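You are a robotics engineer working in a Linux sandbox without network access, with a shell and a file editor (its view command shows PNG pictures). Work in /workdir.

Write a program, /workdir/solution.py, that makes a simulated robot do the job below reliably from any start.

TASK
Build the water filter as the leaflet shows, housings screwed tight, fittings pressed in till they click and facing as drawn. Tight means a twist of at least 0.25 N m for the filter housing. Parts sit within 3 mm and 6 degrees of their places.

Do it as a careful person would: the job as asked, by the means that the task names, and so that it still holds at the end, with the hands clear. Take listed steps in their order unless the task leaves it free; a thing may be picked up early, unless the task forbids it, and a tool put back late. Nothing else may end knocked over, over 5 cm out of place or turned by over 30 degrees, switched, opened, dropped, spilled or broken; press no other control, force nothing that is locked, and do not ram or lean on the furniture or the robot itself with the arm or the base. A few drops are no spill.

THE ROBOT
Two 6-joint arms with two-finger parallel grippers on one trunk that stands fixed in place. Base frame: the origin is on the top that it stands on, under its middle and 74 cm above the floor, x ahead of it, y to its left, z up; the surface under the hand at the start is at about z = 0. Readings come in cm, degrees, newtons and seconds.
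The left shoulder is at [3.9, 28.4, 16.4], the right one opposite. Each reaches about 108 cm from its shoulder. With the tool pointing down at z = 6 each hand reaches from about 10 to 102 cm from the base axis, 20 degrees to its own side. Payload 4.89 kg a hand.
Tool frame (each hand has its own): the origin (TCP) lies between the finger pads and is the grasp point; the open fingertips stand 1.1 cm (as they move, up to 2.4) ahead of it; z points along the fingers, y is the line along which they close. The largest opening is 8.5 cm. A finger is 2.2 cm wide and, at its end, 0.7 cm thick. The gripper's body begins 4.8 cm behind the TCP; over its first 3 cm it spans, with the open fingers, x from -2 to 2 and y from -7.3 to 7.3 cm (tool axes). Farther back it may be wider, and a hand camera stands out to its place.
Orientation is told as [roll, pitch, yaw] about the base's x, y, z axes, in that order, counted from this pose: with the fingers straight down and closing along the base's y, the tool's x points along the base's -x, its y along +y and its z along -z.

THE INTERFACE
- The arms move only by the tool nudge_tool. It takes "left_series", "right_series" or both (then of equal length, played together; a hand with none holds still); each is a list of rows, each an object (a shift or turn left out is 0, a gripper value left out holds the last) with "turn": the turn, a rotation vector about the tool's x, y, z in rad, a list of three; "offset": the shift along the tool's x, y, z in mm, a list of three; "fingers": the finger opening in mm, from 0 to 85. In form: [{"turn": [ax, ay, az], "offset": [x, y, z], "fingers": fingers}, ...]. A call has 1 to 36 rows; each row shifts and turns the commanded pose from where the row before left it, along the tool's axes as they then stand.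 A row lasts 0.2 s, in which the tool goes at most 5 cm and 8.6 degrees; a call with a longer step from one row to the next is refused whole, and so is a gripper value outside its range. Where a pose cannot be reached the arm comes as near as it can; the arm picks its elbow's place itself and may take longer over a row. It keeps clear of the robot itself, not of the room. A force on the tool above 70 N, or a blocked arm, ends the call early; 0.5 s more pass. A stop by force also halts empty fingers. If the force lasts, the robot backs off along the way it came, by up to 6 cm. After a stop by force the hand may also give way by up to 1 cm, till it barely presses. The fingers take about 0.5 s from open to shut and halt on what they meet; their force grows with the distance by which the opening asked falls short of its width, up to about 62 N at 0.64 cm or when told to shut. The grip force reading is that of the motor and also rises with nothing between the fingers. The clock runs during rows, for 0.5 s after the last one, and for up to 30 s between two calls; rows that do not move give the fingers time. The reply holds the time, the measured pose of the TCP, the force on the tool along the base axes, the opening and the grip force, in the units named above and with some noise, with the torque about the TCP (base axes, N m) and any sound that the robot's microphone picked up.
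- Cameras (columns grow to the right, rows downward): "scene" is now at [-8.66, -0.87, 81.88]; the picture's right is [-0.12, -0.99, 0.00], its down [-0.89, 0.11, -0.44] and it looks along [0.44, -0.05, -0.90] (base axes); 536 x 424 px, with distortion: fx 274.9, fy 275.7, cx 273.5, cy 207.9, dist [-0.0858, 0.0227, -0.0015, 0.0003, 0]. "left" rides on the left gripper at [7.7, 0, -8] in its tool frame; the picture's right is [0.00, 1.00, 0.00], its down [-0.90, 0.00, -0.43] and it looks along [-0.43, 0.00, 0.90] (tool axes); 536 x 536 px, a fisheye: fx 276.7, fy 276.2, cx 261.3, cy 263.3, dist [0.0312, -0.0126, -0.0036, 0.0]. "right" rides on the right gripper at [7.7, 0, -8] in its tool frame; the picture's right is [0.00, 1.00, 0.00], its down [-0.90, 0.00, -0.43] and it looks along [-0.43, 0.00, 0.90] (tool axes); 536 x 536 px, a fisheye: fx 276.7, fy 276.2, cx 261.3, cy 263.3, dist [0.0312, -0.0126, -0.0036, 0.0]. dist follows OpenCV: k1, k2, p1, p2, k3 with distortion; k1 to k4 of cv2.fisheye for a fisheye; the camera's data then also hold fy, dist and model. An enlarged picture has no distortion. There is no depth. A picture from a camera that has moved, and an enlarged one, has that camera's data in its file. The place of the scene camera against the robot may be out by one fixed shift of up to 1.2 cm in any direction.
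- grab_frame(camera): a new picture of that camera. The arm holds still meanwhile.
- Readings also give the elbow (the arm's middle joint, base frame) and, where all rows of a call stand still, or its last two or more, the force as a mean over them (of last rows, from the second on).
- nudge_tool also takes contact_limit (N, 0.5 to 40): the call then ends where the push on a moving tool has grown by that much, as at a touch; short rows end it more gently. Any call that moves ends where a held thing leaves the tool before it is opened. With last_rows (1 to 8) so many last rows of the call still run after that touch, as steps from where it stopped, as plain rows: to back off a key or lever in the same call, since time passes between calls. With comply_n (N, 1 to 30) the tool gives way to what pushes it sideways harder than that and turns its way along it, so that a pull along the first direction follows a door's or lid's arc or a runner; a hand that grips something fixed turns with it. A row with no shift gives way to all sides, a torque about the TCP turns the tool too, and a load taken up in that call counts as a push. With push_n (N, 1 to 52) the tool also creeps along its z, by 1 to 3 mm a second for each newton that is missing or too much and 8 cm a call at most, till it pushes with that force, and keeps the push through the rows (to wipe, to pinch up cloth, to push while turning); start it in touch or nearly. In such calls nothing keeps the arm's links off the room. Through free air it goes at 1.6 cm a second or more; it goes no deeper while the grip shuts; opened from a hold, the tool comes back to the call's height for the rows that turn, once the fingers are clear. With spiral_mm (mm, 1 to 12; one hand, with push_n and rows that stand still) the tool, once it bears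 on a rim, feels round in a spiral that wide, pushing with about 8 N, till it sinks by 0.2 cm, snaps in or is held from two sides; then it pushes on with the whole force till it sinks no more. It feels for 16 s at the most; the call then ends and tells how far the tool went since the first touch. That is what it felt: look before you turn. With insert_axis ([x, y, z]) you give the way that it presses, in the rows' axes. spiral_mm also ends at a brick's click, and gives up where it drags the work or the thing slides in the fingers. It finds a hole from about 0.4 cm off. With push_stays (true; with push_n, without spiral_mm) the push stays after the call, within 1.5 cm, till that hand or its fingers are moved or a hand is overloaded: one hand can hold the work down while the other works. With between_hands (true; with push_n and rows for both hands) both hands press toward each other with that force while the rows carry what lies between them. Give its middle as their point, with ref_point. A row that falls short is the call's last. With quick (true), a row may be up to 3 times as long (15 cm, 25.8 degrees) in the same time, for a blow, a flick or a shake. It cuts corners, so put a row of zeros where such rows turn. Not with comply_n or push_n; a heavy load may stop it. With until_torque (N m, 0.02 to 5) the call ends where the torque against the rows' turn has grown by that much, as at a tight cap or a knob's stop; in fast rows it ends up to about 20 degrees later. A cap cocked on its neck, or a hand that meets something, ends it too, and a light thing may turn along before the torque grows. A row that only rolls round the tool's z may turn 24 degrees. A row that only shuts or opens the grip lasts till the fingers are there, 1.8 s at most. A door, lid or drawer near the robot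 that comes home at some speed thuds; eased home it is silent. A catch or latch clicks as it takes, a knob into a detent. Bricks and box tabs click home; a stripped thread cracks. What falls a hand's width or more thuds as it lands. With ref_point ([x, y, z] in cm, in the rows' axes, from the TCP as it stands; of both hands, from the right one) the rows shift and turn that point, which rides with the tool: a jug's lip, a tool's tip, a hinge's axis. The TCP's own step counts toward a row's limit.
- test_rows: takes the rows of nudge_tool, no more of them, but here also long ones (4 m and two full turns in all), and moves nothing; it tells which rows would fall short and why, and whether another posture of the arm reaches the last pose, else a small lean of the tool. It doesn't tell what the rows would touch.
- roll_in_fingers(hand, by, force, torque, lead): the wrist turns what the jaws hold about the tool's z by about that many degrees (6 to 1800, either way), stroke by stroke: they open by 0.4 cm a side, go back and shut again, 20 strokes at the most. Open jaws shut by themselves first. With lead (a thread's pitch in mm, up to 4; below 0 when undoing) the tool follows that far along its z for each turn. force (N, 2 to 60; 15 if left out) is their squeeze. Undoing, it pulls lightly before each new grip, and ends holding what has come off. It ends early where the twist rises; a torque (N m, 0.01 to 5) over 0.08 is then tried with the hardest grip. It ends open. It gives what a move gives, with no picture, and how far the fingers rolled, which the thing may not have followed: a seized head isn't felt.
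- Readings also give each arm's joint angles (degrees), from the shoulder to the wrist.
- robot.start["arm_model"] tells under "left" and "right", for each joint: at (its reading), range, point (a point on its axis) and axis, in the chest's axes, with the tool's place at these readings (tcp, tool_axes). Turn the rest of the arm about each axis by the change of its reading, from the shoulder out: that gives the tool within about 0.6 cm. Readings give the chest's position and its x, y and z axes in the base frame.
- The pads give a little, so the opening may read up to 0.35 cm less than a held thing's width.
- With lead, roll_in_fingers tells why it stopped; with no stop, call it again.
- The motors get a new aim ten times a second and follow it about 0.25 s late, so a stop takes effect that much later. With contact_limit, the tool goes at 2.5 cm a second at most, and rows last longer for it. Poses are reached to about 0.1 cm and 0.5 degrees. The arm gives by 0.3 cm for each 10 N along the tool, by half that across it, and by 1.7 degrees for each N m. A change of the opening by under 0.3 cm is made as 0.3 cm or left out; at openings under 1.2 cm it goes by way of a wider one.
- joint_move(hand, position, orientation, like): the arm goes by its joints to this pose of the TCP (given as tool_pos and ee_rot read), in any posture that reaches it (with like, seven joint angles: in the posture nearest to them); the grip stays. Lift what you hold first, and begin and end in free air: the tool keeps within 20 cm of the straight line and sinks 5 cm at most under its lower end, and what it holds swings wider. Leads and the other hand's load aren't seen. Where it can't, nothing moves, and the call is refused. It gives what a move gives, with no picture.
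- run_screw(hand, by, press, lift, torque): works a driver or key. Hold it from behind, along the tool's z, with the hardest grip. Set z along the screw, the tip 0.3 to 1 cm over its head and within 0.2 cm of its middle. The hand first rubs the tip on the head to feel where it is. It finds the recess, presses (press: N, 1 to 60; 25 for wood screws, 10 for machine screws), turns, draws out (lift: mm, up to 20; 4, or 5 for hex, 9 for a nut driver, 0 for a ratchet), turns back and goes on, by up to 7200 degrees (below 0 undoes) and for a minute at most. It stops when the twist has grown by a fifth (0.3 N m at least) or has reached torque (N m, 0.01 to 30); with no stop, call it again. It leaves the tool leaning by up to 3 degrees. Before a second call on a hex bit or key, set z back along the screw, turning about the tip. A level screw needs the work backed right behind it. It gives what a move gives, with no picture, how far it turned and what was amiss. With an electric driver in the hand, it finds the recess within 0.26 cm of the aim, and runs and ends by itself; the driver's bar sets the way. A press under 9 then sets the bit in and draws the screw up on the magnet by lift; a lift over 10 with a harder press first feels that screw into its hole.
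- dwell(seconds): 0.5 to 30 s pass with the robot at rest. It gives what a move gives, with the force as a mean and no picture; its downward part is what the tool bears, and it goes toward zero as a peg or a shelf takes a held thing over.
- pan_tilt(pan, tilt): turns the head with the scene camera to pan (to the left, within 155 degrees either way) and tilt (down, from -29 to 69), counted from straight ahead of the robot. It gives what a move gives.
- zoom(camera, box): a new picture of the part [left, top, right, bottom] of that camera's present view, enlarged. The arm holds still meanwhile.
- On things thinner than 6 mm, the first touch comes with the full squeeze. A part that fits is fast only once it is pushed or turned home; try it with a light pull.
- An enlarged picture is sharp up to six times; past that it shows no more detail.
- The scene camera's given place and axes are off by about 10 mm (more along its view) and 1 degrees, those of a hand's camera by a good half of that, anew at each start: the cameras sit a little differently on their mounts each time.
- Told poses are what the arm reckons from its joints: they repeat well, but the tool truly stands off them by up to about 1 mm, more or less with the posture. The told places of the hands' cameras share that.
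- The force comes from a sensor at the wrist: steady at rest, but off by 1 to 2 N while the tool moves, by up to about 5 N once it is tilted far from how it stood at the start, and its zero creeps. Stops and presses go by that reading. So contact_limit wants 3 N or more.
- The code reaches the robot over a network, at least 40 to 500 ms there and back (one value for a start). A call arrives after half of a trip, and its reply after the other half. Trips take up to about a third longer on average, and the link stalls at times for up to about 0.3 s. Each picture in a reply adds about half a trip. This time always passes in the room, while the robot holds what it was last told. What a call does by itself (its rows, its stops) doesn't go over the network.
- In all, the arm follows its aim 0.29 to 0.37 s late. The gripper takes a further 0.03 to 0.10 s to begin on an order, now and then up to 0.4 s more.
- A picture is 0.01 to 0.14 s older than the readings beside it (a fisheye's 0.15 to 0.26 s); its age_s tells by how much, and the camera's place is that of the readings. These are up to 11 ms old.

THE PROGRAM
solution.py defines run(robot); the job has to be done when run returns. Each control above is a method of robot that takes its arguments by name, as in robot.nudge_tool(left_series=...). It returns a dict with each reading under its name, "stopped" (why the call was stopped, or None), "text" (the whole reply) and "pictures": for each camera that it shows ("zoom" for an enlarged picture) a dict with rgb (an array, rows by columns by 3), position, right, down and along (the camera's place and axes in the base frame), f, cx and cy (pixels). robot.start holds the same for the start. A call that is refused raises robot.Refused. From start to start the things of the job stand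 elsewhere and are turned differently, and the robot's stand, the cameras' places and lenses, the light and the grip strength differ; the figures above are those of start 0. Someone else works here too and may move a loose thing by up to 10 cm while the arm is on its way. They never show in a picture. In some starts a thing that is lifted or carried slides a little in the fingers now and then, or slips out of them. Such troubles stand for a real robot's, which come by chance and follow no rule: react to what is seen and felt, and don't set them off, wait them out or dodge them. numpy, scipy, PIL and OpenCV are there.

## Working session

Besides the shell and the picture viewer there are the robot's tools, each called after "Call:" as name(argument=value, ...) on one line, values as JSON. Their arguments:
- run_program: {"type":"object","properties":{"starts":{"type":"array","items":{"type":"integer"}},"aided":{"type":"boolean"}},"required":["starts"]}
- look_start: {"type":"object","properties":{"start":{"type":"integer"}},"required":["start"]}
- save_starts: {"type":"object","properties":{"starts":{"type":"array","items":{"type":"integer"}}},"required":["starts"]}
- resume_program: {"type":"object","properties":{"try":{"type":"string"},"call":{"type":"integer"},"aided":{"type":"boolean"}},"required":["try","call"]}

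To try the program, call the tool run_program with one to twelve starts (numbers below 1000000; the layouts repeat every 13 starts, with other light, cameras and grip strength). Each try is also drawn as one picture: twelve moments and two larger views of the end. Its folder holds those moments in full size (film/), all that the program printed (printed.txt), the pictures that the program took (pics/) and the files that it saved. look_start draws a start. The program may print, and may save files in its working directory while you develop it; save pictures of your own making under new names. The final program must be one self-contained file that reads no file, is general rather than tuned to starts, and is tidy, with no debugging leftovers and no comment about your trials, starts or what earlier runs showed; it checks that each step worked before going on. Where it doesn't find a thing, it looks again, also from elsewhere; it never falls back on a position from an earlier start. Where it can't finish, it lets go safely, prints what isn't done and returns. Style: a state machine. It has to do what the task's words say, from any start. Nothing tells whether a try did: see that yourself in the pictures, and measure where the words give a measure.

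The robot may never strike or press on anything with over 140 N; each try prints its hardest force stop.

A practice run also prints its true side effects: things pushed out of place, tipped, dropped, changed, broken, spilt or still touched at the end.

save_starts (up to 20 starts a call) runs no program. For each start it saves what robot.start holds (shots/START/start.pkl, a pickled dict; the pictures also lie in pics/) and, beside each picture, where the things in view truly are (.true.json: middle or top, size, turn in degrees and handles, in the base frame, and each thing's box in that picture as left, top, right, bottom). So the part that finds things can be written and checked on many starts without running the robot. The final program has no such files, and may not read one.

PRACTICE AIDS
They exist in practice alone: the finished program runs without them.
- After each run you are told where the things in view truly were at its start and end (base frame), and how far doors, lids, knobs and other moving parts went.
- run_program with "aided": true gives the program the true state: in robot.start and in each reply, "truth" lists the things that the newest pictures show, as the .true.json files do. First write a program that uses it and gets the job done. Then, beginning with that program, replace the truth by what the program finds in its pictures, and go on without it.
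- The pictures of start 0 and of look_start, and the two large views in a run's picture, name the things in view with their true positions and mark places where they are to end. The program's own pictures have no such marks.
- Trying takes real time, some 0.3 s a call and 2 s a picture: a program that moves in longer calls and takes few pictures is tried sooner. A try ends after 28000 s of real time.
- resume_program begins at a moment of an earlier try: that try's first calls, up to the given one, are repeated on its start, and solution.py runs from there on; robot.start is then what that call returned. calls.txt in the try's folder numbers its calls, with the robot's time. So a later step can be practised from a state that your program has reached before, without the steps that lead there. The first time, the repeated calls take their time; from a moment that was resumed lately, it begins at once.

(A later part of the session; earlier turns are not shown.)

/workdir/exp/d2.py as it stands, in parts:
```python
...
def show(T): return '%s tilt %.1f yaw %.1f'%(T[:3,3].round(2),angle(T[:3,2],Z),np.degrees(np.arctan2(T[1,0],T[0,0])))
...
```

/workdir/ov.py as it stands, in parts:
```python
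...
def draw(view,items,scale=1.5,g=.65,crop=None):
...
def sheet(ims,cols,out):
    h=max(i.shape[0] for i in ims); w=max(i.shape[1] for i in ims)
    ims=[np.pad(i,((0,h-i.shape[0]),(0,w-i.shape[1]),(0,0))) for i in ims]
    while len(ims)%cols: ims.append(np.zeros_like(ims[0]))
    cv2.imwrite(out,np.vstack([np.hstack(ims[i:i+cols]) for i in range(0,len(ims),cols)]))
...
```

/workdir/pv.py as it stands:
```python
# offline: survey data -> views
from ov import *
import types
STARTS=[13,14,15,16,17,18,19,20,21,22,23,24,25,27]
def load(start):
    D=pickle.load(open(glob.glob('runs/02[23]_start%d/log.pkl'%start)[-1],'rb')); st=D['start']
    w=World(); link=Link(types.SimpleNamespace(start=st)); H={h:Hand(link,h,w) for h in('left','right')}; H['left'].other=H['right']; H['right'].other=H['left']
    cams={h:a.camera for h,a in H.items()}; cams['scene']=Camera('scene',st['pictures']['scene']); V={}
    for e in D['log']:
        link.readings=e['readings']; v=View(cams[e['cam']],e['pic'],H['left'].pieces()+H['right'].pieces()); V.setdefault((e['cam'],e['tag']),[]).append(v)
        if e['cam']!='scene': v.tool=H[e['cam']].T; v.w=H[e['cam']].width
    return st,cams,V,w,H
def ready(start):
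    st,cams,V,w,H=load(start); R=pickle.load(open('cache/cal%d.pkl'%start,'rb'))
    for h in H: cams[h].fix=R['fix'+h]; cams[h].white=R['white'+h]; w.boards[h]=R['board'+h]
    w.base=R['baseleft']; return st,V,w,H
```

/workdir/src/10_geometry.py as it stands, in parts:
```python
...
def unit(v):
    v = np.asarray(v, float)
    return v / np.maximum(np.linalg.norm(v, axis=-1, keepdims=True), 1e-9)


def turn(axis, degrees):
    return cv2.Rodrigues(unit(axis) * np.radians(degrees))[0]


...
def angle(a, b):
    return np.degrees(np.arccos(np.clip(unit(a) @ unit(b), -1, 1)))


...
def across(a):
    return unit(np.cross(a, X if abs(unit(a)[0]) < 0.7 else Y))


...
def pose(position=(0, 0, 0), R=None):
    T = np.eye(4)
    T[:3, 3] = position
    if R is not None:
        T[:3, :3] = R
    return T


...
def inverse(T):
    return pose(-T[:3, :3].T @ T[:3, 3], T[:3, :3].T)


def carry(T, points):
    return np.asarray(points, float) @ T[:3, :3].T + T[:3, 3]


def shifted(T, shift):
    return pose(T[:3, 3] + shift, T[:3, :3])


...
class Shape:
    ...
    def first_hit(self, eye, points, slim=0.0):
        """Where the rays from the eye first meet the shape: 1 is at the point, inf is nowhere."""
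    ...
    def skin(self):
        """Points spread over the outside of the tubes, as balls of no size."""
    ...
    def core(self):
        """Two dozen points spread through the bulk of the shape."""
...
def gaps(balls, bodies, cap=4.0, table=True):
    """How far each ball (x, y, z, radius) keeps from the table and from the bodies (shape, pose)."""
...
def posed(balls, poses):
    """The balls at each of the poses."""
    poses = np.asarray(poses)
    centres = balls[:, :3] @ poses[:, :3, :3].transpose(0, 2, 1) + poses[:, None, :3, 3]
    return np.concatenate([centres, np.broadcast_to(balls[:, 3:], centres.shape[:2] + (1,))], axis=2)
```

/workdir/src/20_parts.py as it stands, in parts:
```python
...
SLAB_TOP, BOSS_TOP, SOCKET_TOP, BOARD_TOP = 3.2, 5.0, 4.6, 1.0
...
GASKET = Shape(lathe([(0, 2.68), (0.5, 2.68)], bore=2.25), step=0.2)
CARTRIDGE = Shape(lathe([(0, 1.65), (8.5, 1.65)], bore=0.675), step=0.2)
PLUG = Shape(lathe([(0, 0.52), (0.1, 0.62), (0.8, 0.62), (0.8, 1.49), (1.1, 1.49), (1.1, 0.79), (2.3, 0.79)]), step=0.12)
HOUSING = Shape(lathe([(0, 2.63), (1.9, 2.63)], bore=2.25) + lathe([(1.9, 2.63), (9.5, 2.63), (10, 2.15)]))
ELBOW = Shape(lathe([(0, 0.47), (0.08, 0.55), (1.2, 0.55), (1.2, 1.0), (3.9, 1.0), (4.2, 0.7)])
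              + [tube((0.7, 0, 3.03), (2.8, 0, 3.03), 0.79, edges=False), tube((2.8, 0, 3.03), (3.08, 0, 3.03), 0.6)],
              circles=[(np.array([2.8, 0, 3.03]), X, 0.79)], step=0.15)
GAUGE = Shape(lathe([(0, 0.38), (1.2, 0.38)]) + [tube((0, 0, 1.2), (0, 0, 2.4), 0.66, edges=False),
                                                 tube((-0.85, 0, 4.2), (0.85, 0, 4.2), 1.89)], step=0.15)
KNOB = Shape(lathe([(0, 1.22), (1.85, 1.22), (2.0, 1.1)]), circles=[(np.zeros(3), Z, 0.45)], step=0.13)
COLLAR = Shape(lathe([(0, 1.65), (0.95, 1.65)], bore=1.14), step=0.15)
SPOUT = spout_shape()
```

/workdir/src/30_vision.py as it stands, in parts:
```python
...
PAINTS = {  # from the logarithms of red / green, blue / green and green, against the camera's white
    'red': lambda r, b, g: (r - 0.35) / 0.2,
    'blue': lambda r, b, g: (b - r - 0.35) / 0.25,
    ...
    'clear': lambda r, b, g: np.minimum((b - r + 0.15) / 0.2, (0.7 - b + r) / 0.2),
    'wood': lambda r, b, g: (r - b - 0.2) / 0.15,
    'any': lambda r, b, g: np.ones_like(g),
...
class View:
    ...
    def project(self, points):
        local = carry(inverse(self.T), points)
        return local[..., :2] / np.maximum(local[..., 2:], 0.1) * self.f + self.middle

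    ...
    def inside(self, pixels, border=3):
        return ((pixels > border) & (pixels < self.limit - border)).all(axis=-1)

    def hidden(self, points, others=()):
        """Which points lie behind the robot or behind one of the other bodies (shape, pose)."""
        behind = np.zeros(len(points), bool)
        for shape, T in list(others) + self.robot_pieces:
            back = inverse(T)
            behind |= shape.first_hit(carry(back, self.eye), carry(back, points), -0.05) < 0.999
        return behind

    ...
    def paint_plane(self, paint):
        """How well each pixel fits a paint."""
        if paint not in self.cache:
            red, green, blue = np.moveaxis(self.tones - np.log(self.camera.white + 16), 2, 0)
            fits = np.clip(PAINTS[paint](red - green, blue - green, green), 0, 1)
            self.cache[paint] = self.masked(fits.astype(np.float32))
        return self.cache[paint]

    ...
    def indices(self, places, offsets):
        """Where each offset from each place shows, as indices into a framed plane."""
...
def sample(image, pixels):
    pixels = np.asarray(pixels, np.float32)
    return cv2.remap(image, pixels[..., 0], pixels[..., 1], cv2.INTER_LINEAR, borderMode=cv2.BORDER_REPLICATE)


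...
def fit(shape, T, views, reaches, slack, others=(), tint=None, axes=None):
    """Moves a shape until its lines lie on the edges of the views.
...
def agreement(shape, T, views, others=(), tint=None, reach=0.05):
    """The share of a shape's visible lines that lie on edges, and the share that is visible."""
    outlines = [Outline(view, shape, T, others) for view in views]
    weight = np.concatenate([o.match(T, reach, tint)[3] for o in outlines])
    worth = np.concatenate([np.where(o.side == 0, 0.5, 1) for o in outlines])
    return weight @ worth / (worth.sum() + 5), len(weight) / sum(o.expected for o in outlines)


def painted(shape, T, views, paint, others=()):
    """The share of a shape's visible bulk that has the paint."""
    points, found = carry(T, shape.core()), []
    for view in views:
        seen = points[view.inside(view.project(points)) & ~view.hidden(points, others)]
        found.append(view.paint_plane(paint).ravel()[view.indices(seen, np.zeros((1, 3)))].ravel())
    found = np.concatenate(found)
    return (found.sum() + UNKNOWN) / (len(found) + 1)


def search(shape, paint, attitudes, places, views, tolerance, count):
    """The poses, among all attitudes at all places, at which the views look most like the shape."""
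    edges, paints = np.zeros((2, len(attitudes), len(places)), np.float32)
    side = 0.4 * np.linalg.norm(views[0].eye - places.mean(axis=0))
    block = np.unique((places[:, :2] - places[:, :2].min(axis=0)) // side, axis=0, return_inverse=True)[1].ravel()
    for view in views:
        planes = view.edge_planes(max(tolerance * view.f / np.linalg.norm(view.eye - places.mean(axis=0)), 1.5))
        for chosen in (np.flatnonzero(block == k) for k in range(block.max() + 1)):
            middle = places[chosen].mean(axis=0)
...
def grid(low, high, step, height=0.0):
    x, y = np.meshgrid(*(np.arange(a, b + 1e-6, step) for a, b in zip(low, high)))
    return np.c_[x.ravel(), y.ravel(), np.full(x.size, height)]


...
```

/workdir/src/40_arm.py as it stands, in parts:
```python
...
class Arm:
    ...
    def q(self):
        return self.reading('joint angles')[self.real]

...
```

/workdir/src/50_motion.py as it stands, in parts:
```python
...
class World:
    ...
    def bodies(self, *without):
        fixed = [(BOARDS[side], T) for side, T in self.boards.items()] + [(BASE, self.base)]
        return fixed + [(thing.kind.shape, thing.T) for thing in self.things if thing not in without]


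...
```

View /workdir/v/a.png

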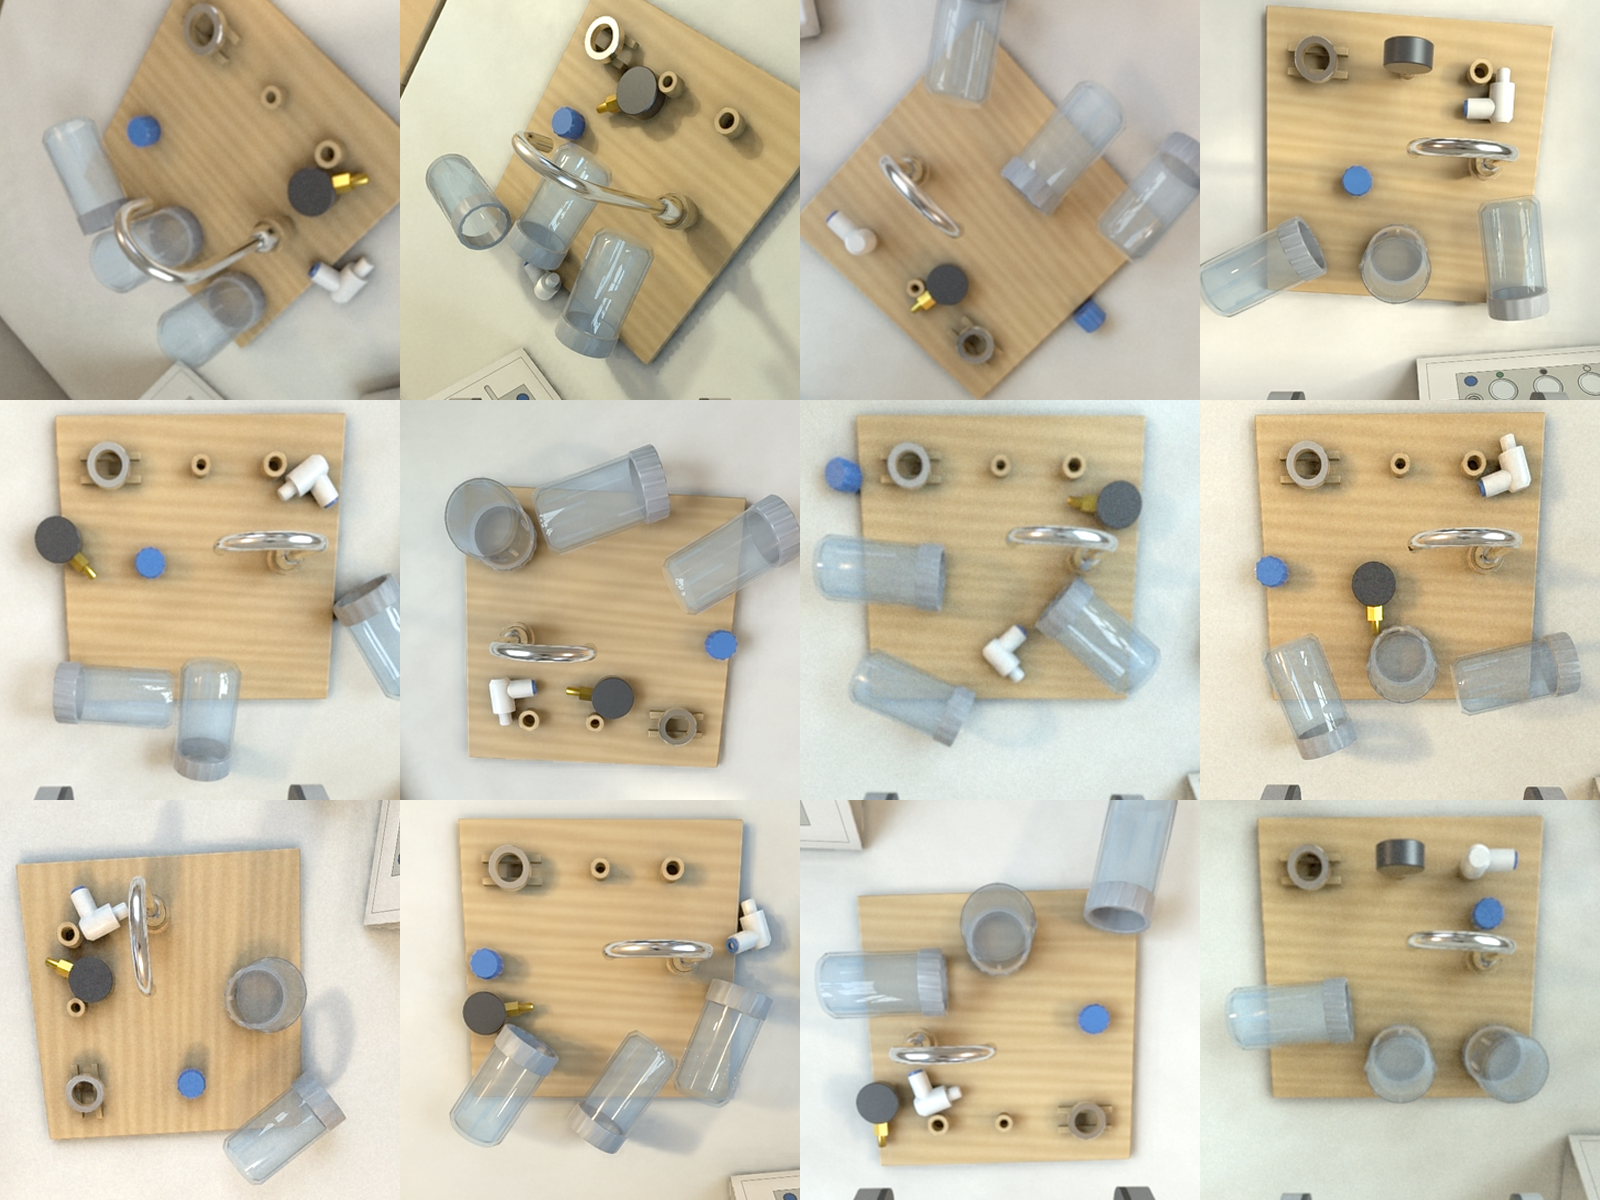

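```bash
cd /workdir && cat > t6.py <<'EOF'
from pv import *
D={}
for s in STARTS:
    st,V,w,H=ready(s)
    if s==14: print([t for t in st['truth'] if t.get('tilt',0)>20][:2])
    for h in H:
      for v in V[h,'zone']:
        L=v.tones-np.log(v.camera.white+16)
        def add(k,P):
            P=np.atleast_2d(np.array(P,float)); u=v.project(P); u=u[v.inside(u)&~v.hidden(P)]
            if len(u): c=sample(L.astype(np.float32),u[None])[0]; D.setdefault(k,[]).append(np.c_[c[:,0]-c[:,1],c[:,2]-c[:,1],c[:,1]])
        a=np.linspace(0,6.28,8,endpoint=False); ring=np.c_[np.cos(a),np.sin(a),0*a]
        for t in st['truth']:
            n=t['name']; c=np.array(t['centre'])
            if (c[1]>0)!=(h=='left') or 'base' in n: continue
            k='plug' if 'plug' in n else n.split()[0] if 'cartridge' in n else n.split()[-1]
            add(k,c+ring*{'gasket':2.46,'collar':1.4,'housing':1.2}.get(k,.3))
        add('wood',carry(w.boards[h],[(-11,y,1) for y in range(-11,12,2)])); add('table',carry(w.boards[h],[(-16,y,0) for y in range(-11,12,2)]))
for k,x in D.items():
    x=np.vstack(x); q=lambda a:' '.join('%5.2f'%v for v in np.percentile(a,[3,15,50,85,97])); print('%-8s r %s | b %s | b-r %s | g %s'%(k,q(x[:,0]),q(x[:,1]),q(x[:,1]-x[:,0]),q(x[:,2])))
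EOF
python3 t6.py
```

```text
[{'name': 'blue cartridge plug', 'centre': [50.9, 32.5, 1.2], 'size': [3.0, 2.9, 2.3], 'yaw': -146.0, 'tilt': 41, 'foot_top_z': [-0.6, 3.0]}, {'name': 'filter housing', 'centre': [43.5, -27.3, 3.7], 'size': [5.3, 5.3, 10.0], 'yaw': -108.0, 'tilt': 90, 'foot_top_z': [1.0, 6.3]}]
gasket   r  0.56  0.66  0.76  0.85  0.90 | b -0.32 -0.24 -0.16 -0.10 -0.06 | b-r -1.18 -1.07 -0.93 -0.77 -0.66 | g -1.76 -1.57 -1.31 -1.12 -0.95
white    r  0.02  0.04  0.10  0.15  0.15 | b -0.23 -0.19 -0.11 -0.06 -0.01 | b-r -0.37 -0.33 -0.20 -0.11 -0.03 | g -2.24 -0.88 -0.46 -0.17 -0.10
plug     r -0.49 -0.42 -0.34 -0.24 -0.06 | b -0.07  0.33  0.40  0.46  0.51 | b-r  0.15  0.56  0.75  0.86  0.98 | g -1.68 -1.46 -1.10 -0.82 -0.54
black    r -0.02  0.00  0.05  0.09  0.11 | b -0.11 -0.06 -0.01  0.02  0.04 | b-r -0.21 -0.15 -0.06  0.02  0.04 | g -2.13 -1.77 -1.46 -1.27 -1.12
green    r -0.57 -0.53 -0.46 -0.42  0.02 | b -0.46 -0.41 -0.36 -0.29 -0.04 | b-r -0.04  0.03  0.09  0.18  0.26 | g -2.31 -1.25 -0.87 -0.59 -0.46
wood     r  0.11  0.18  0.22  0.28  0.73 | b -0.46 -0.39 -0.34 -0.24 -0.10 | b-r -0.93 -0.68 -0.56 -0.46 -0.27 | g -1.56 -0.96 -0.49 -0.21 -0.12
table    r -0.01  0.01  0.03  0.08  0.11 | b -0.17 -0.10 -0.05 -0.01 -0.00 | b-r -0.28 -0.18 -0.08 -0.03  0.00 | g -0.71 -0.45 -0.13  0.11  0.17
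collar   r  0.06  0.09  0.15  0.20  0.24 | b -0.37 -0.29 -0.17 -0.08 -0.04 | b-r -0.60 -0.48 -0.32 -0.17 -0.09 | g -0.97 -0.77 -0.48 -0.23  0.07
housing  r -0.11 -0.08 -0.02  0.03  0.07 | b -0.09 -0.04  0.02  0.07  0.10 | b-r -0.15 -0.06  0.04  0.15  0.20 | g -0.70 -0.47 -0.27 -0.11 -0.00
elbow    r -0.10 -0.05  0.04  0.14  0.23 | b -0.30 -0.17 -0.04  0.05  0.11 | b-r -0.50 -0.30 -0.09  0.09  0.20 | g -1.66 -0.97 -0.33  0.03  0.13
gauge    r -0.07 -0.02  0.04  0.10  0.20 | b -0.36 -0.09  0.00  0.05  0.09 | b-r -0.56 -0.19 -0.03  0.06  0.14 | g -1.36 -1.27 -1.15 -0.84 -0.18
spout    r  0.11  0.21  0.23  0.28  0.30 | b -0.42 -0.40 -0.37 -0.33 -0.12 | b-r -0.72 -0.67 -0.60 -0.54 -0.23 | g -0.72 -0.55 -0.28 -0.22 -0.20
```

```bash
cd /workdir && python3 - <<'EOF'
s=open('src/30_vision.py').read()
a=s.index("    'red': lambda"); b=s.index("    'wood': lambda")
s=s[:a]+'''    'red': lambda r, b, g: (r - 0.38) / 0.15,
    'blue': lambda r, b, g: np.minimum(b - r - 0.3, b - 0.05) / 0.2,
    'green': lambda r, b, g: np.minimum(-r - 0.2, -b - 0.12) / 0.12,
    'black': lambda r, b, g: np.minimum((-g - 0.6) / 0.3, (0.4 - np.abs(b - r)) / 0.12),
    'white': lambda r, b, g: np.minimum((g + 1.15) / 0.4, (0.48 - np.abs(b - r)) / 0.15),
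    'clear': lambda r, b, g: np.minimum((g + 1.2) / 0.3, np.minimum(b - r + 0.28, 0.55 - b + r) / 0.18),
    'metal': lambda r, b, g: np.minimum(0.4 - np.abs(r), 0.3 - b) / 0.12,
'''+s[b:]
open('src/30_vision.py','w').write(s)
EOF
cat > src/35_finding.py <<'EOF'
# --------------------------------------------------------------------------- finding the parts

FOUND = 0.5


class Kind:
    """A sort of part: its looks, and the ways (tilt, spin about its own axis) in which it tends to rest."""

    def __init__(self, name, shape, paint, count, rests, tint=None, is_round=True, reversible=False):
        self.name, self.shape, self.paint, self.count, self.tint = name, shape, paint, count, tint
        self.rests, self.is_round, self.reversible = rests, is_round, reversible
        self.tolerance = float(np.clip(0.08 * shape.size, 0.2, 0.35))

    def attitudes(self, any_way=False):
        """The attitudes worth trying, each with its middle over the origin and its lowest point at height 0."""
        step = np.clip(np.degrees(3 * self.tolerance / self.shape.size), 10, 30) * (1.3 if any_way else 1)
        rests, found = self.rests, []
        if any_way:
            tilts = np.linspace(0, 180, 1 + 2 * int(np.ceil(90 / step)))
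            rests = [(tilt, spin) for tilt in tilts[tilts <= (90 if self.reversible else 180)]
                     for spin in ([0] if self.is_round or tilt % 180 == 0 else np.arange(0, 360, 45))]
        for tilt, spin in rests:
            sweep = 360 * (np.sin(np.radians(tilt)) if self.is_round else 1)
            span = 180 if self.reversible and tilt == 90 else 360
            for yaw in np.linspace(0, span, max(1, round(sweep / step * span / 360)), endpoint=False):
                T = pose(R=turn(Z, yaw) @ turn(Y, tilt) @ turn(Z, spin))
                found.append(shifted(T, -np.r_[carry(T, self.shape.centre)[:2], self.lowest(T)]))
        return found

    def lowest(self, T):
        return carry(T, self.shape.skin()[:, :3])[:, 2].min()

    def score(self, T, views, others=()):
        """How well the part at T fits the views: about 0.7 where it is, under 0.45 where it isn't."""
        on_edges, visible = agreement(self.shape, T, views, others, self.tint)
        return on_edges * min(1, 0.4 + painted(self.shape, T, views, self.paint, others)) * min(1, 0.6 + visible)

    def refine(self, T, views, others=(), rough=True):
        reaches = [self.tolerance, self.tolerance / 2] * rough + [0.1, 0.06, 0.04]
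        turns = np.degrees(2 * self.tolerance / self.shape.size) * (1 if rough else 0.5)
        return fit(self.shape, T, views, reaches, [2 * self.tolerance] * 3 + [turns] * 3, others, self.tint)


RED, BLUE, GREEN, DARK = (1, -0.8, -0.3), (-1, -0.3, 0.8), (-1, 0.4, -0.1), (-1, -1, -1)
STANDING, LYING, UPSIDE_DOWN = (0, 0), (90, 0), (180, 0)
KINDS = {kind.name: kind for kind in (
    Kind('gasket', GASKET, 'red', 3, [STANDING], RED, reversible=True),
    Kind('white cartridge', CARTRIDGE, 'white', 1, [STANDING, LYING], reversible=True),
    Kind('black cartridge', CARTRIDGE, 'black', 1, [STANDING, LYING], DARK, reversible=True),
    Kind('green cartridge', CARTRIDGE, 'green', 1, [STANDING, LYING], GREEN, reversible=True),
    Kind('plug', PLUG, 'blue', 3, [(tilt, 0) for tilt in (0, 20, 42, 65, 95, 122, 150, 180)], BLUE),
    Kind('housing', HOUSING, 'clear', 3, [STANDING, UPSIDE_DOWN, (80, 0), LYING, (100, 0)]),
    Kind('gauge', GAUGE, 'black', 1, [STANDING, LYING, (90, 180)], is_round=False),
    Kind('elbow', ELBOW, 'white', 1, [STANDING, (90, 90), (90, -90)], is_round=False),
    Kind('knob', KNOB, 'blue', 1, [(tilt, 0) for tilt in (0, 30, 60, 90, 120, 150, 180)], BLUE),
    Kind('collar', COLLAR, 'metal', 1, [STANDING], reversible=True),
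    Kind('spout', SPOUT, 'any', 1, [STANDING], is_round=False))}


class Thing:
    """One part on the table or in the filter."""

    def __init__(self, kind, T, score):
        self.kind, self.T, self.score = kind, T, score
        self.seat = None

    @property
    def centre(self):
        return carry(self.T, self.kind.shape.centre)


def overlap(shape, T, bodies):
    """How deep a shape reaches into the table or the bodies; below 0 if it floats."""
    balls = posed(np.vstack([shape.skin(), np.pad(shape.core(), ((0, 0), (0, 1)))]), [T])[0]
    return -gaps(balls, bodies).min()


def resting_places(kind, world, views, centre, span):
    """Points near the centre, on the table, the boards and the base, at which such a part may rest."""
    table = grid(centre[:2] - span, centre[:2] + span, 1.2 * kind.tolerance)
    margin, open_table, places = 0.7 * kind.shape.size, np.ones(len(table), bool), []
    rails = [(BOARD_TOP, 1.8) if kind.shape.extent[2] < 0.6 else (BOARD_TOP + 0.1,)][0]
    for T, half, heights in [(T, (12, 12), rails) for T in world.boards.values()] + [(world.base, (17, 4.8), [SLAB_TOP])]:
        outside = (np.abs(carry(inverse(T), table)[:, :2]) - half).max(axis=1)
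        open_table &= outside > -0.6 * margin
        places += [table[outside < 0.5] + Z * height for height in heights]
    places = np.vstack(places + [table[open_table]])
    heights = np.unique(np.round([carry(A, kind.shape.centre)[2] for A in kind.attitudes()]))
    offsets = np.array([(x, y, z) for z in heights for x, y in kind.shape.extent.min() * 0.4 * np.array(SPREAD)])
    if kind.shape.bore.min() > 1:
        offsets[:, :2] = unit(offsets[:, :2]) * (kind.shape.bore.min() + 0.2)
    seen = sum(view.inside(view.project(places)).astype(int) for view in views)
    paint = sum(view.paint_plane(kind.paint).ravel()[view.indices(places, offsets)].max(axis=1) > 0.6 for view in views)
    return places[(seen >= 2) & (paint >= 2)]


SPREAD = [(1, 0), (0, 1), (-1, 0), (0, -1)]


def detect(wanted, world, views, centre, span, any_way=False):
    """Looks in the views for the wanted parts {kind: how many}, and returns those that it finds."""
    known, offers = world.bodies(), []
    for kind, count in wanted.items():
        places = resting_places(kind, world, views, centre, span)
        if len(places):
            for T in search(kind.shape, kind.paint, kind.attitudes(any_way), places, views, kind.tolerance, 6 + 5 * count):
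                if overlap(kind.shape, T, known) < 1.2:
                    T = kind.refine(T, views, known)
                    offers.append(Thing(kind, T, kind.score(T, views, known)))
    return offers
EOF
cat > t7.py <<'EOF'
from pv import *
def tk(n): return 'plug' if 'plug' in n else n.split()[0]+' cartridge' if 'cartridge' in n else n.split()[-1]
for s in [int(a) for a in sys.argv[1:]]:
    st,V,w,H=ready(s); print('== start',s)
    for h in H:
        vs=V[h,'zone']
        for kind in KINDS.values():
            t=time.time(); O=detect({kind:kind.count},w,vs,carry(w.boards[h],[3,0,0]),22); O.sort(key=lambda o:-o.score)
            TT=[t for t in st['truth'] if tk(t['name'])==kind.name and (t['centre'][1]>0)==(h=='left')]
            def tag(o):
                d=[(np.linalg.norm(o.centre-t['centre']),t) for t in TT]; d=min(d,key=lambda p:p[0]) if d else (9,0)
                return '%.2f%s'%(o.score,'*%.1f/%d'%(d[0],angle(o.T[:3,2],Z)-d[1].get('tilt',0)) if d[0]<1.5 else '')
            print('%s %-15s n=%d %.1fs'%(h[0],kind.name,len(TT),time.time()-t),' '.join(tag(o) for o in O[:len(TT)+3]))
EOF
python3 t7.py 13 14
```

```text
== start 13
l gasket          n=3 1.9s 0.76*0.3/1 0.76*0.4/1 0.75*0.3/1 0.73*0.4/1 0.58 0.43*0.8/14
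l white cartridge n=1 2.0s 0.90*0.2/0 0.58 0.58 0.57
l black cartridge n=1 1.0s 0.90 0.81*0.2/0 0.75 0.59*0.6/9
l green cartridge n=1 1.2s 0.90*0.3/0 0.76*1.2/0 0.44 0.44
l plug            n=3 2.6s 0.89*0.3/7 0.89*0.3/10 0.89*0.3/5 0.89*0.3/1 0.89*0.3/11 0.89*0.3/3
l housing         n=0 5.5s 0.43 0.43 0.42
l gauge           n=0 2.4s 0.60 0.60 0.58
l elbow           n=0 6.1s 0.68 0.68 0.67
l knob            n=0 0.8s 0.76 0.75 0.74
l collar          n=0 0.9s 0.72 0.65 0.65
l spout           n=0 3.1s 0.56 0.53 0.52
r gasket          n=0 0.0s 
r white cartridge n=0 1.8s 0.51 0.50 0.49
r black cartridge n=0 1.5s 0.39 0.38 0.36
r green cartridge n=0 0.0s 
r plug            n=0 2.6s 0.69 0.69 0.68
r housing         n=3 4.6s 0.69*0.3/1 0.65*0.1/-1 0.65*0.1/-1 0.65*0.1/-1 0.64*0.6/179 0.64*0.3/1
r gauge           n=1 2.0s 0.85*0.2/0 0.85*0.3/0 0.84*1.2/1 0.84*1.2/1
r elbow           n=1 5.6s 0.72*0.6/1 0.60*0.7/-4 0.60*0.6/7 0.57*0.4/-1
r knob            n=0 0.9s 0.79 0.78 0.78
r collar          n=1 1.4s 0.79*0.2/1 0.70*1.5/7 0.56 0.55
r spout           n=0 3.9s 0.75 0.61 0.61
== start 14
l gasket          n=3 2.0s 0.85*0.1/1 0.85*0.1/2 0.84*0.1/2 0.59*1.5/0 0.30 0.29
l white cartridge n=1 2.0s 0.91 0.91 0.88*0.1/0 0.58
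l black cartridge n=1 1.7s 0.91*0.0/0 0.47 0.45 0.41
l green cartridge n=1 1.4s 0.87*0.1/0 0.87*0.1/0 0.58*1.2/1 0.50
l plug            n=3 2.3s 0.92*0.1/4 0.92*0.1/4 0.92*0.1/4 0.92*0.1/4 0.92*0.1/4 0.92*0.1/3
l housing         n=0 5.1s 0.50 0.48 0.46
l gauge           n=0 2.4s 0.62 0.61 0.59
l elbow           n=0 6.4s 0.59 0.59 0.59
l knob            n=0 0.8s 0.80 0.78 0.78
l collar          n=0 0.7s 0.71 0.69 0.67
l spout           n=0 3.4s 0.59 0.56 0.55
r gasket          n=0 0.0s 
r white cartridge n=0 1.9s 0.57 0.56 0.56
r black cartridge n=0 1.6s 0.34 0.31 0.30
r green cartridge n=0 0.0s 
r plug            n=0 2.5s 0.71 0.70 0.70
r housing         n=3 5.4s 0.85*0.2/0 0.85*0.2/0 0.77*0.5/-27 0.74*0.1/0 0.73*0.2/-1 0.73*0.1/0
r gauge           n=1 2.4s 0.87*0.1/0 0.87*0.1/0 0.81*0.9/0 0.81*0.9/0
r elbow           n=1 6.4s 0.65 0.64 0.59*0.9/-30 0.59
r knob            n=0 1.0s 0.89 0.86 0.86
r collar          n=1 1.2s 0.88*0.2/1 0.64 0.61 0.61*1.5/2
r spout           n=0 3.1s 0.80 0.68 0.67
```

```bash
cd /workdir && python3 - <<'EOF'
s=open('src/30_vision.py').read()
a=s.index("    'black': lambda"); b=s.index("    'clear': lambda")
s=s[:a]+'''    'black': lambda r, b, g: np.minimum((-g - 0.65) / 0.3, (0.3 - np.hypot(r - 0.03, b + 0.03)) / 0.1),
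    'white': lambda r, b, g: np.minimum((g + 1.2) / 0.35, (0.33 - np.hypot(r - 0.03, b + 0.05)) / 0.1),
    'brass': lambda r, b, g: np.minimum(-b - 0.45, r + 0.05) / 0.15,
'''+s[b:]
a=s.index("def painted("); b=s.index("def search(")
s=s[:a]+'''def painted(shape, T, views, paint, others=(), points=None):
    """The share of a shape's visible bulk, or of the given points on its outside, that has the paint."""
    found = []
    for view in views:
        seen = carry(T, shape.core() if points is None else points[shape.first_hit(carry(inverse(T), view.eye), points, 0.05) > 1])
        seen = seen[view.inside(view.project(seen)) & ~view.hidden(seen, others)]
        found.append(view.paint_plane(paint).ravel()[view.indices(seen, np.zeros((1, 3)))].ravel())
    found = np.concatenate(found)
    return (found.sum() + 0.7) / (len(found) + 1)


'''+s[b:]
open('src/30_vision.py','w').write(s)

s=open('src/35_finding.py').read()
s=s.replace("tint=None, is_round=True, reversible=False):","tint=None, is_round=True, reversible=False, marks=()):")
s=s.replace("self.rests, self.is_round, self.reversible = rests, is_round, reversible","self.rests, self.is_round, self.reversible, self.marks = rests, is_round, reversible, marks")
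s=s.replace('''        return on_edges * min(1, 0.4 + painted(self.shape, T, views, self.paint, others)) * min(1, 0.6 + visible)
''','''        score = on_edges * min(1, 0.35 + painted(self.shape, T, views, self.paint, others)) * min(1, 0.6 + visible)
        for paint, points in self.marks:
            score *= min(1, 0.7 + 0.5 * painted(self.shape, T, views, paint, others, points))
        return score
''')
s=s.replace('''RED, BLUE, GREEN, DARK =''','''def ring(centre, axis, radius):
    return np.array([centre + radius * turn(axis, a) @ across(axis) for a in range(0, 360, 30)])


GAUGE_MARKS = [('brass', ring(1.8 * Z, Z, 0.67)), ('white', ring((0.86, 0, 4.2), X, 1.0)),
               ('black', ring((-0.86, 0, 4.2), X, 1.0))]
ELBOW_MARKS = [('blue', ring((2.96, 0, 3.03), X, 0.61))]
RED, BLUE, GREEN, DARK =''')
s=s.replace("(90, 180)], is_round=False)","(90, 180)], is_round=False, marks=GAUGE_MARKS)").replace("(90, -90)], is_round=False)","(90, -90)], is_round=False, marks=ELBOW_MARKS)")
s=s.replace("Kind('gauge', GAUGE, 'black'","Kind('gauge', GAUGE, 'any'")
i=s.index('def detect(')
s=s[:i]+'''def detect(wanted, world, zones, any_way=False):
    """Looks for the wanted parts {kind: how many} in the zones (views, centre, span), and returns those found."""
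    known, offers, found = world.bodies(), [], []
    for (views, centre, span), (kind, count) in itertools.product(zones, wanted.items()):
        places = resting_places(kind, world, views, centre, span)
        if len(places):
            for T in search(kind.shape, kind.paint, kind.attitudes(any_way), places, views, kind.tolerance, 6 + 5 * count):
                if overlap(kind.shape, T, known) < 1.2:
                    T = kind.refine(T, views, known)
                    offers.append((Thing(kind, T, kind.score(T, views, known)), views))
    while offers:
        thing, _ = max(offers, key=lambda offer: offer[0].score)
        if thing.score < FOUND:
            break
        found.append(thing)
        known = known + [(thing.kind.shape, thing.T)]
        offers = [(other, views) for other, views in offers if other is not thing and other.score > FOUND - 0.15
                  and sum(t.kind is other.kind for t in found) < wanted[other.kind]
                  and overlap(other.kind.shape, other.T, known[-1:]) < 0.6]
        for other, views in offers:
            if np.linalg.norm(other.centre - thing.centre) < 15:
                other.score = other.kind.score(other.T, views, known)
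    return found
'''
open('src/35_finding.py','w').write(s)
EOF
cat > t7.py <<'EOF'
from pv import *
def tk(n): return 'plug' if 'plug' in n else n.split()[0]+' cartridge' if 'cartridge' in n else n.split()[-1]
for s in [int(a) for a in sys.argv[1:]]:
    st,V,w,H=ready(s); t0=time.time()
    zones=[(V[h,'zone'],carry(w.boards[h],[3,0,0]),21) for h in H]+[(V['left','base'],np.array([38,0,0]),16)]
    F=detect({k:k.count for k in KINDS.values()},w,zones); out=[]
    for o in F:
        d=[(np.linalg.norm(o.centre-t['centre']),t) for t in st['truth'] if tk(t['name'])==o.kind.name]; d=min(d,key=lambda p:p[0]) if d else None
        dt=0 if d is None else angle(o.T[:3,2],Z)-d[1].get('tilt',0)
        if o.kind.reversible: dt=min(abs(dt),abs(180-abs(dt)))
        bad=d is not None and (d[0]>.5 or abs(dt)>12)
        out.append('%s%.0f%s'%(o.kind.name[:3],100*o.score,'(BAD %.1f/%d)'%(d[0],dt) if bad else '?' if d is None else ''))
    print(s,'%.0fs'%(time.time()-t0),' '.join(out),'MISSING',[k.name for k in KINDS.values() if sum(o.kind is k for o in F)<k.count],flush=True)
    pickle.dump([(o.kind.name,o.T,o.score) for o in F],open('cache/things%d.pkl'%s,'wb'))
EOF
(python3 t7.py 13 15 17 19 21 23 25 > cache/o0.txt 2>&1 &) ; python3 t7.py 14 16 18 20 22 24 27 > cache/o1.txt 2>&1; sleep 20; cat cache/o0.txt cache/o1.txt
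```

```text
13 78s gre90 whi90 plu89 plu87 plu86 gau85 bla81 kno79? col79 gas76 gas76 spo75? gas75 hou66 hou65(BAD 33.7/95) hou65 elb63(BAD 43.4/-4) MISSING []
15 71s bla91 plu87 plu87 plu87 kno86? whi85 gre84 gau84 col79 spo78? gas78 gas77 gas75 hou70 hou67 hou67 elb64 MISSING []
17 67s whi94 plu93 plu93 plu90 gau88 gre87 bla86 kno84? gas83 gas83 gas83 col82? spo77 hou75 hou72 hou73 elb70 MISSING []
19 74s bla91 plu88 whi85 plu88 plu84 gre84 kno83? gau82 col80 gas79 gas78 gas77 hou74 spo74? hou73 hou72 elb60 MISSING []
21 77s plu93 gre90 plu89 whi88 bla87 col86 gas85 elb85 gas85 hou84 spo84? kno87? gau82 gas81 plu81 hou73 hou70 MISSING []
23 80s plu90 plu89 whi89 plu88 gre87 kno87? bla84 gas82 gau81 gas81 gas80 spo79? col77 hou77 hou72 hou71 elb71 MISSING []
25 76s bla93 whi92 plu91 plu91 gre90 kno88? gau86(BAD 1.9/-3) plu86(BAD 0.4/175) elb83 col83 gas81 spo80? gas79 gas79 hou77 hou76 hou74 MISSING []
14 76s plu92 bla91 whi91 plu89 kno88? col88 gre87 hou85 gas85 gas85 gas84 gau84 plu82 spo76? hou77 hou76 elb68(BAD 62.9/-121) MISSING []
16 74s plu90 plu89 bla87 kno87? whi86 plu84 hou81 col81 spo81? gre78 gas77 gas76 hou76 gas75 hou75 gau69 elb68 MISSING []
18 74s bla95 plu90 plu90 plu90 gre89 whi88 kno84? gas83 spo83? gau88 col84 gas80 gas80 hou76 hou75 hou73 elb67 MISSING []
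20 76s plu91 bla89 whi89 plu89 plu90(BAD 0.3/171) col87 gau86 gre85 kno84? gas84 gas84 gas83 spo81? hou79 hou76 hou78 elb72 MISSING []
22 72s bla93 whi93 plu93 plu89 gre88 plu87 kno85? col85 gas84 gas84 gau83 gas83 spo82? hou82 hou76 hou70 elb68 MISSING []
24 74s whi90 gre90 plu88 plu88(BAD 0.3/169) plu88 bla87 kno85? col83 gas81 spo79? gas79 gas77 hou76 hou74 hou71 elb66 gau56 MISSING []
27 77s plu91 gre91 plu91 gau90 kno86? whi86 plu91 hou85 gas84 bla84 spo83? gas83 col82 gas81 hou78 hou77 elb61(BAD 0.4/-22) MISSING []
```

```bash
cd /workdir && cat > t8.py <<'EOF'
from pv import *
ims=[]
for a in sys.argv[1:]:
    s,name=a.split(':'); s=int(s); st,V,w,H=ready(s); F=[Thing(KINDS[n],T,sc) for n,T,sc in pickle.load(open('cache/things%d.pkl'%s,'rb'))]
    for o in F:
        if o.kind.name.startswith(name):
            c=o.centre; vs=V['left','zone'] if c[1]>15 else V['right','zone'] if c[1]<-15 else V['left','base']
            print(s,o.kind.name,show(o.T),round(o.score,2))
            ims+=[draw(v,[(o.kind.shape,o.T)],crop=(c,2.6*o.kind.shape.size+1,250)) for v in vs]
sheet(ims,6,'v/a.png')
EOF
python3 t8.py 13:hou 13:elb 14:elb 25:gau 24:gau 16:gau 27:elb 19:elb
```

```text
13 housing [ 45.16 -27.28   1.04] tilt 2.6 yaw 0.1 0.66
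13 housing [55.61  0.26  3.25] tilt 95.8 yaw -77.8 0.65
13 housing [ 48.47 -40.87   3.5 ] tilt 88.4 yaw -140.6 0.65
13 elbow [26.99 21.5   1.3 ] tilt 85.4 yaw -92.2 0.63
14 elbow [43.3  27.92  1.46] tilt 1.1 yaw 58.7 0.68
25 gauge [ 28.28 -21.2    1.8 ] tilt 87.0 yaw 27.3 0.86
24 gauge [ 24.23 -30.53   1.3 ] tilt 1.0 yaw -179.9 0.56
16 gauge [ 29.97 -33.33   1.27] tilt 2.5 yaw 178.5 0.69
27 elbow [ 46.1  -32.29   2.28] tilt 100.6 yaw -103.7 0.61
19 elbow [ 41.69 -33.63   2.07] tilt 89.0 yaw 133.1 0.6
```

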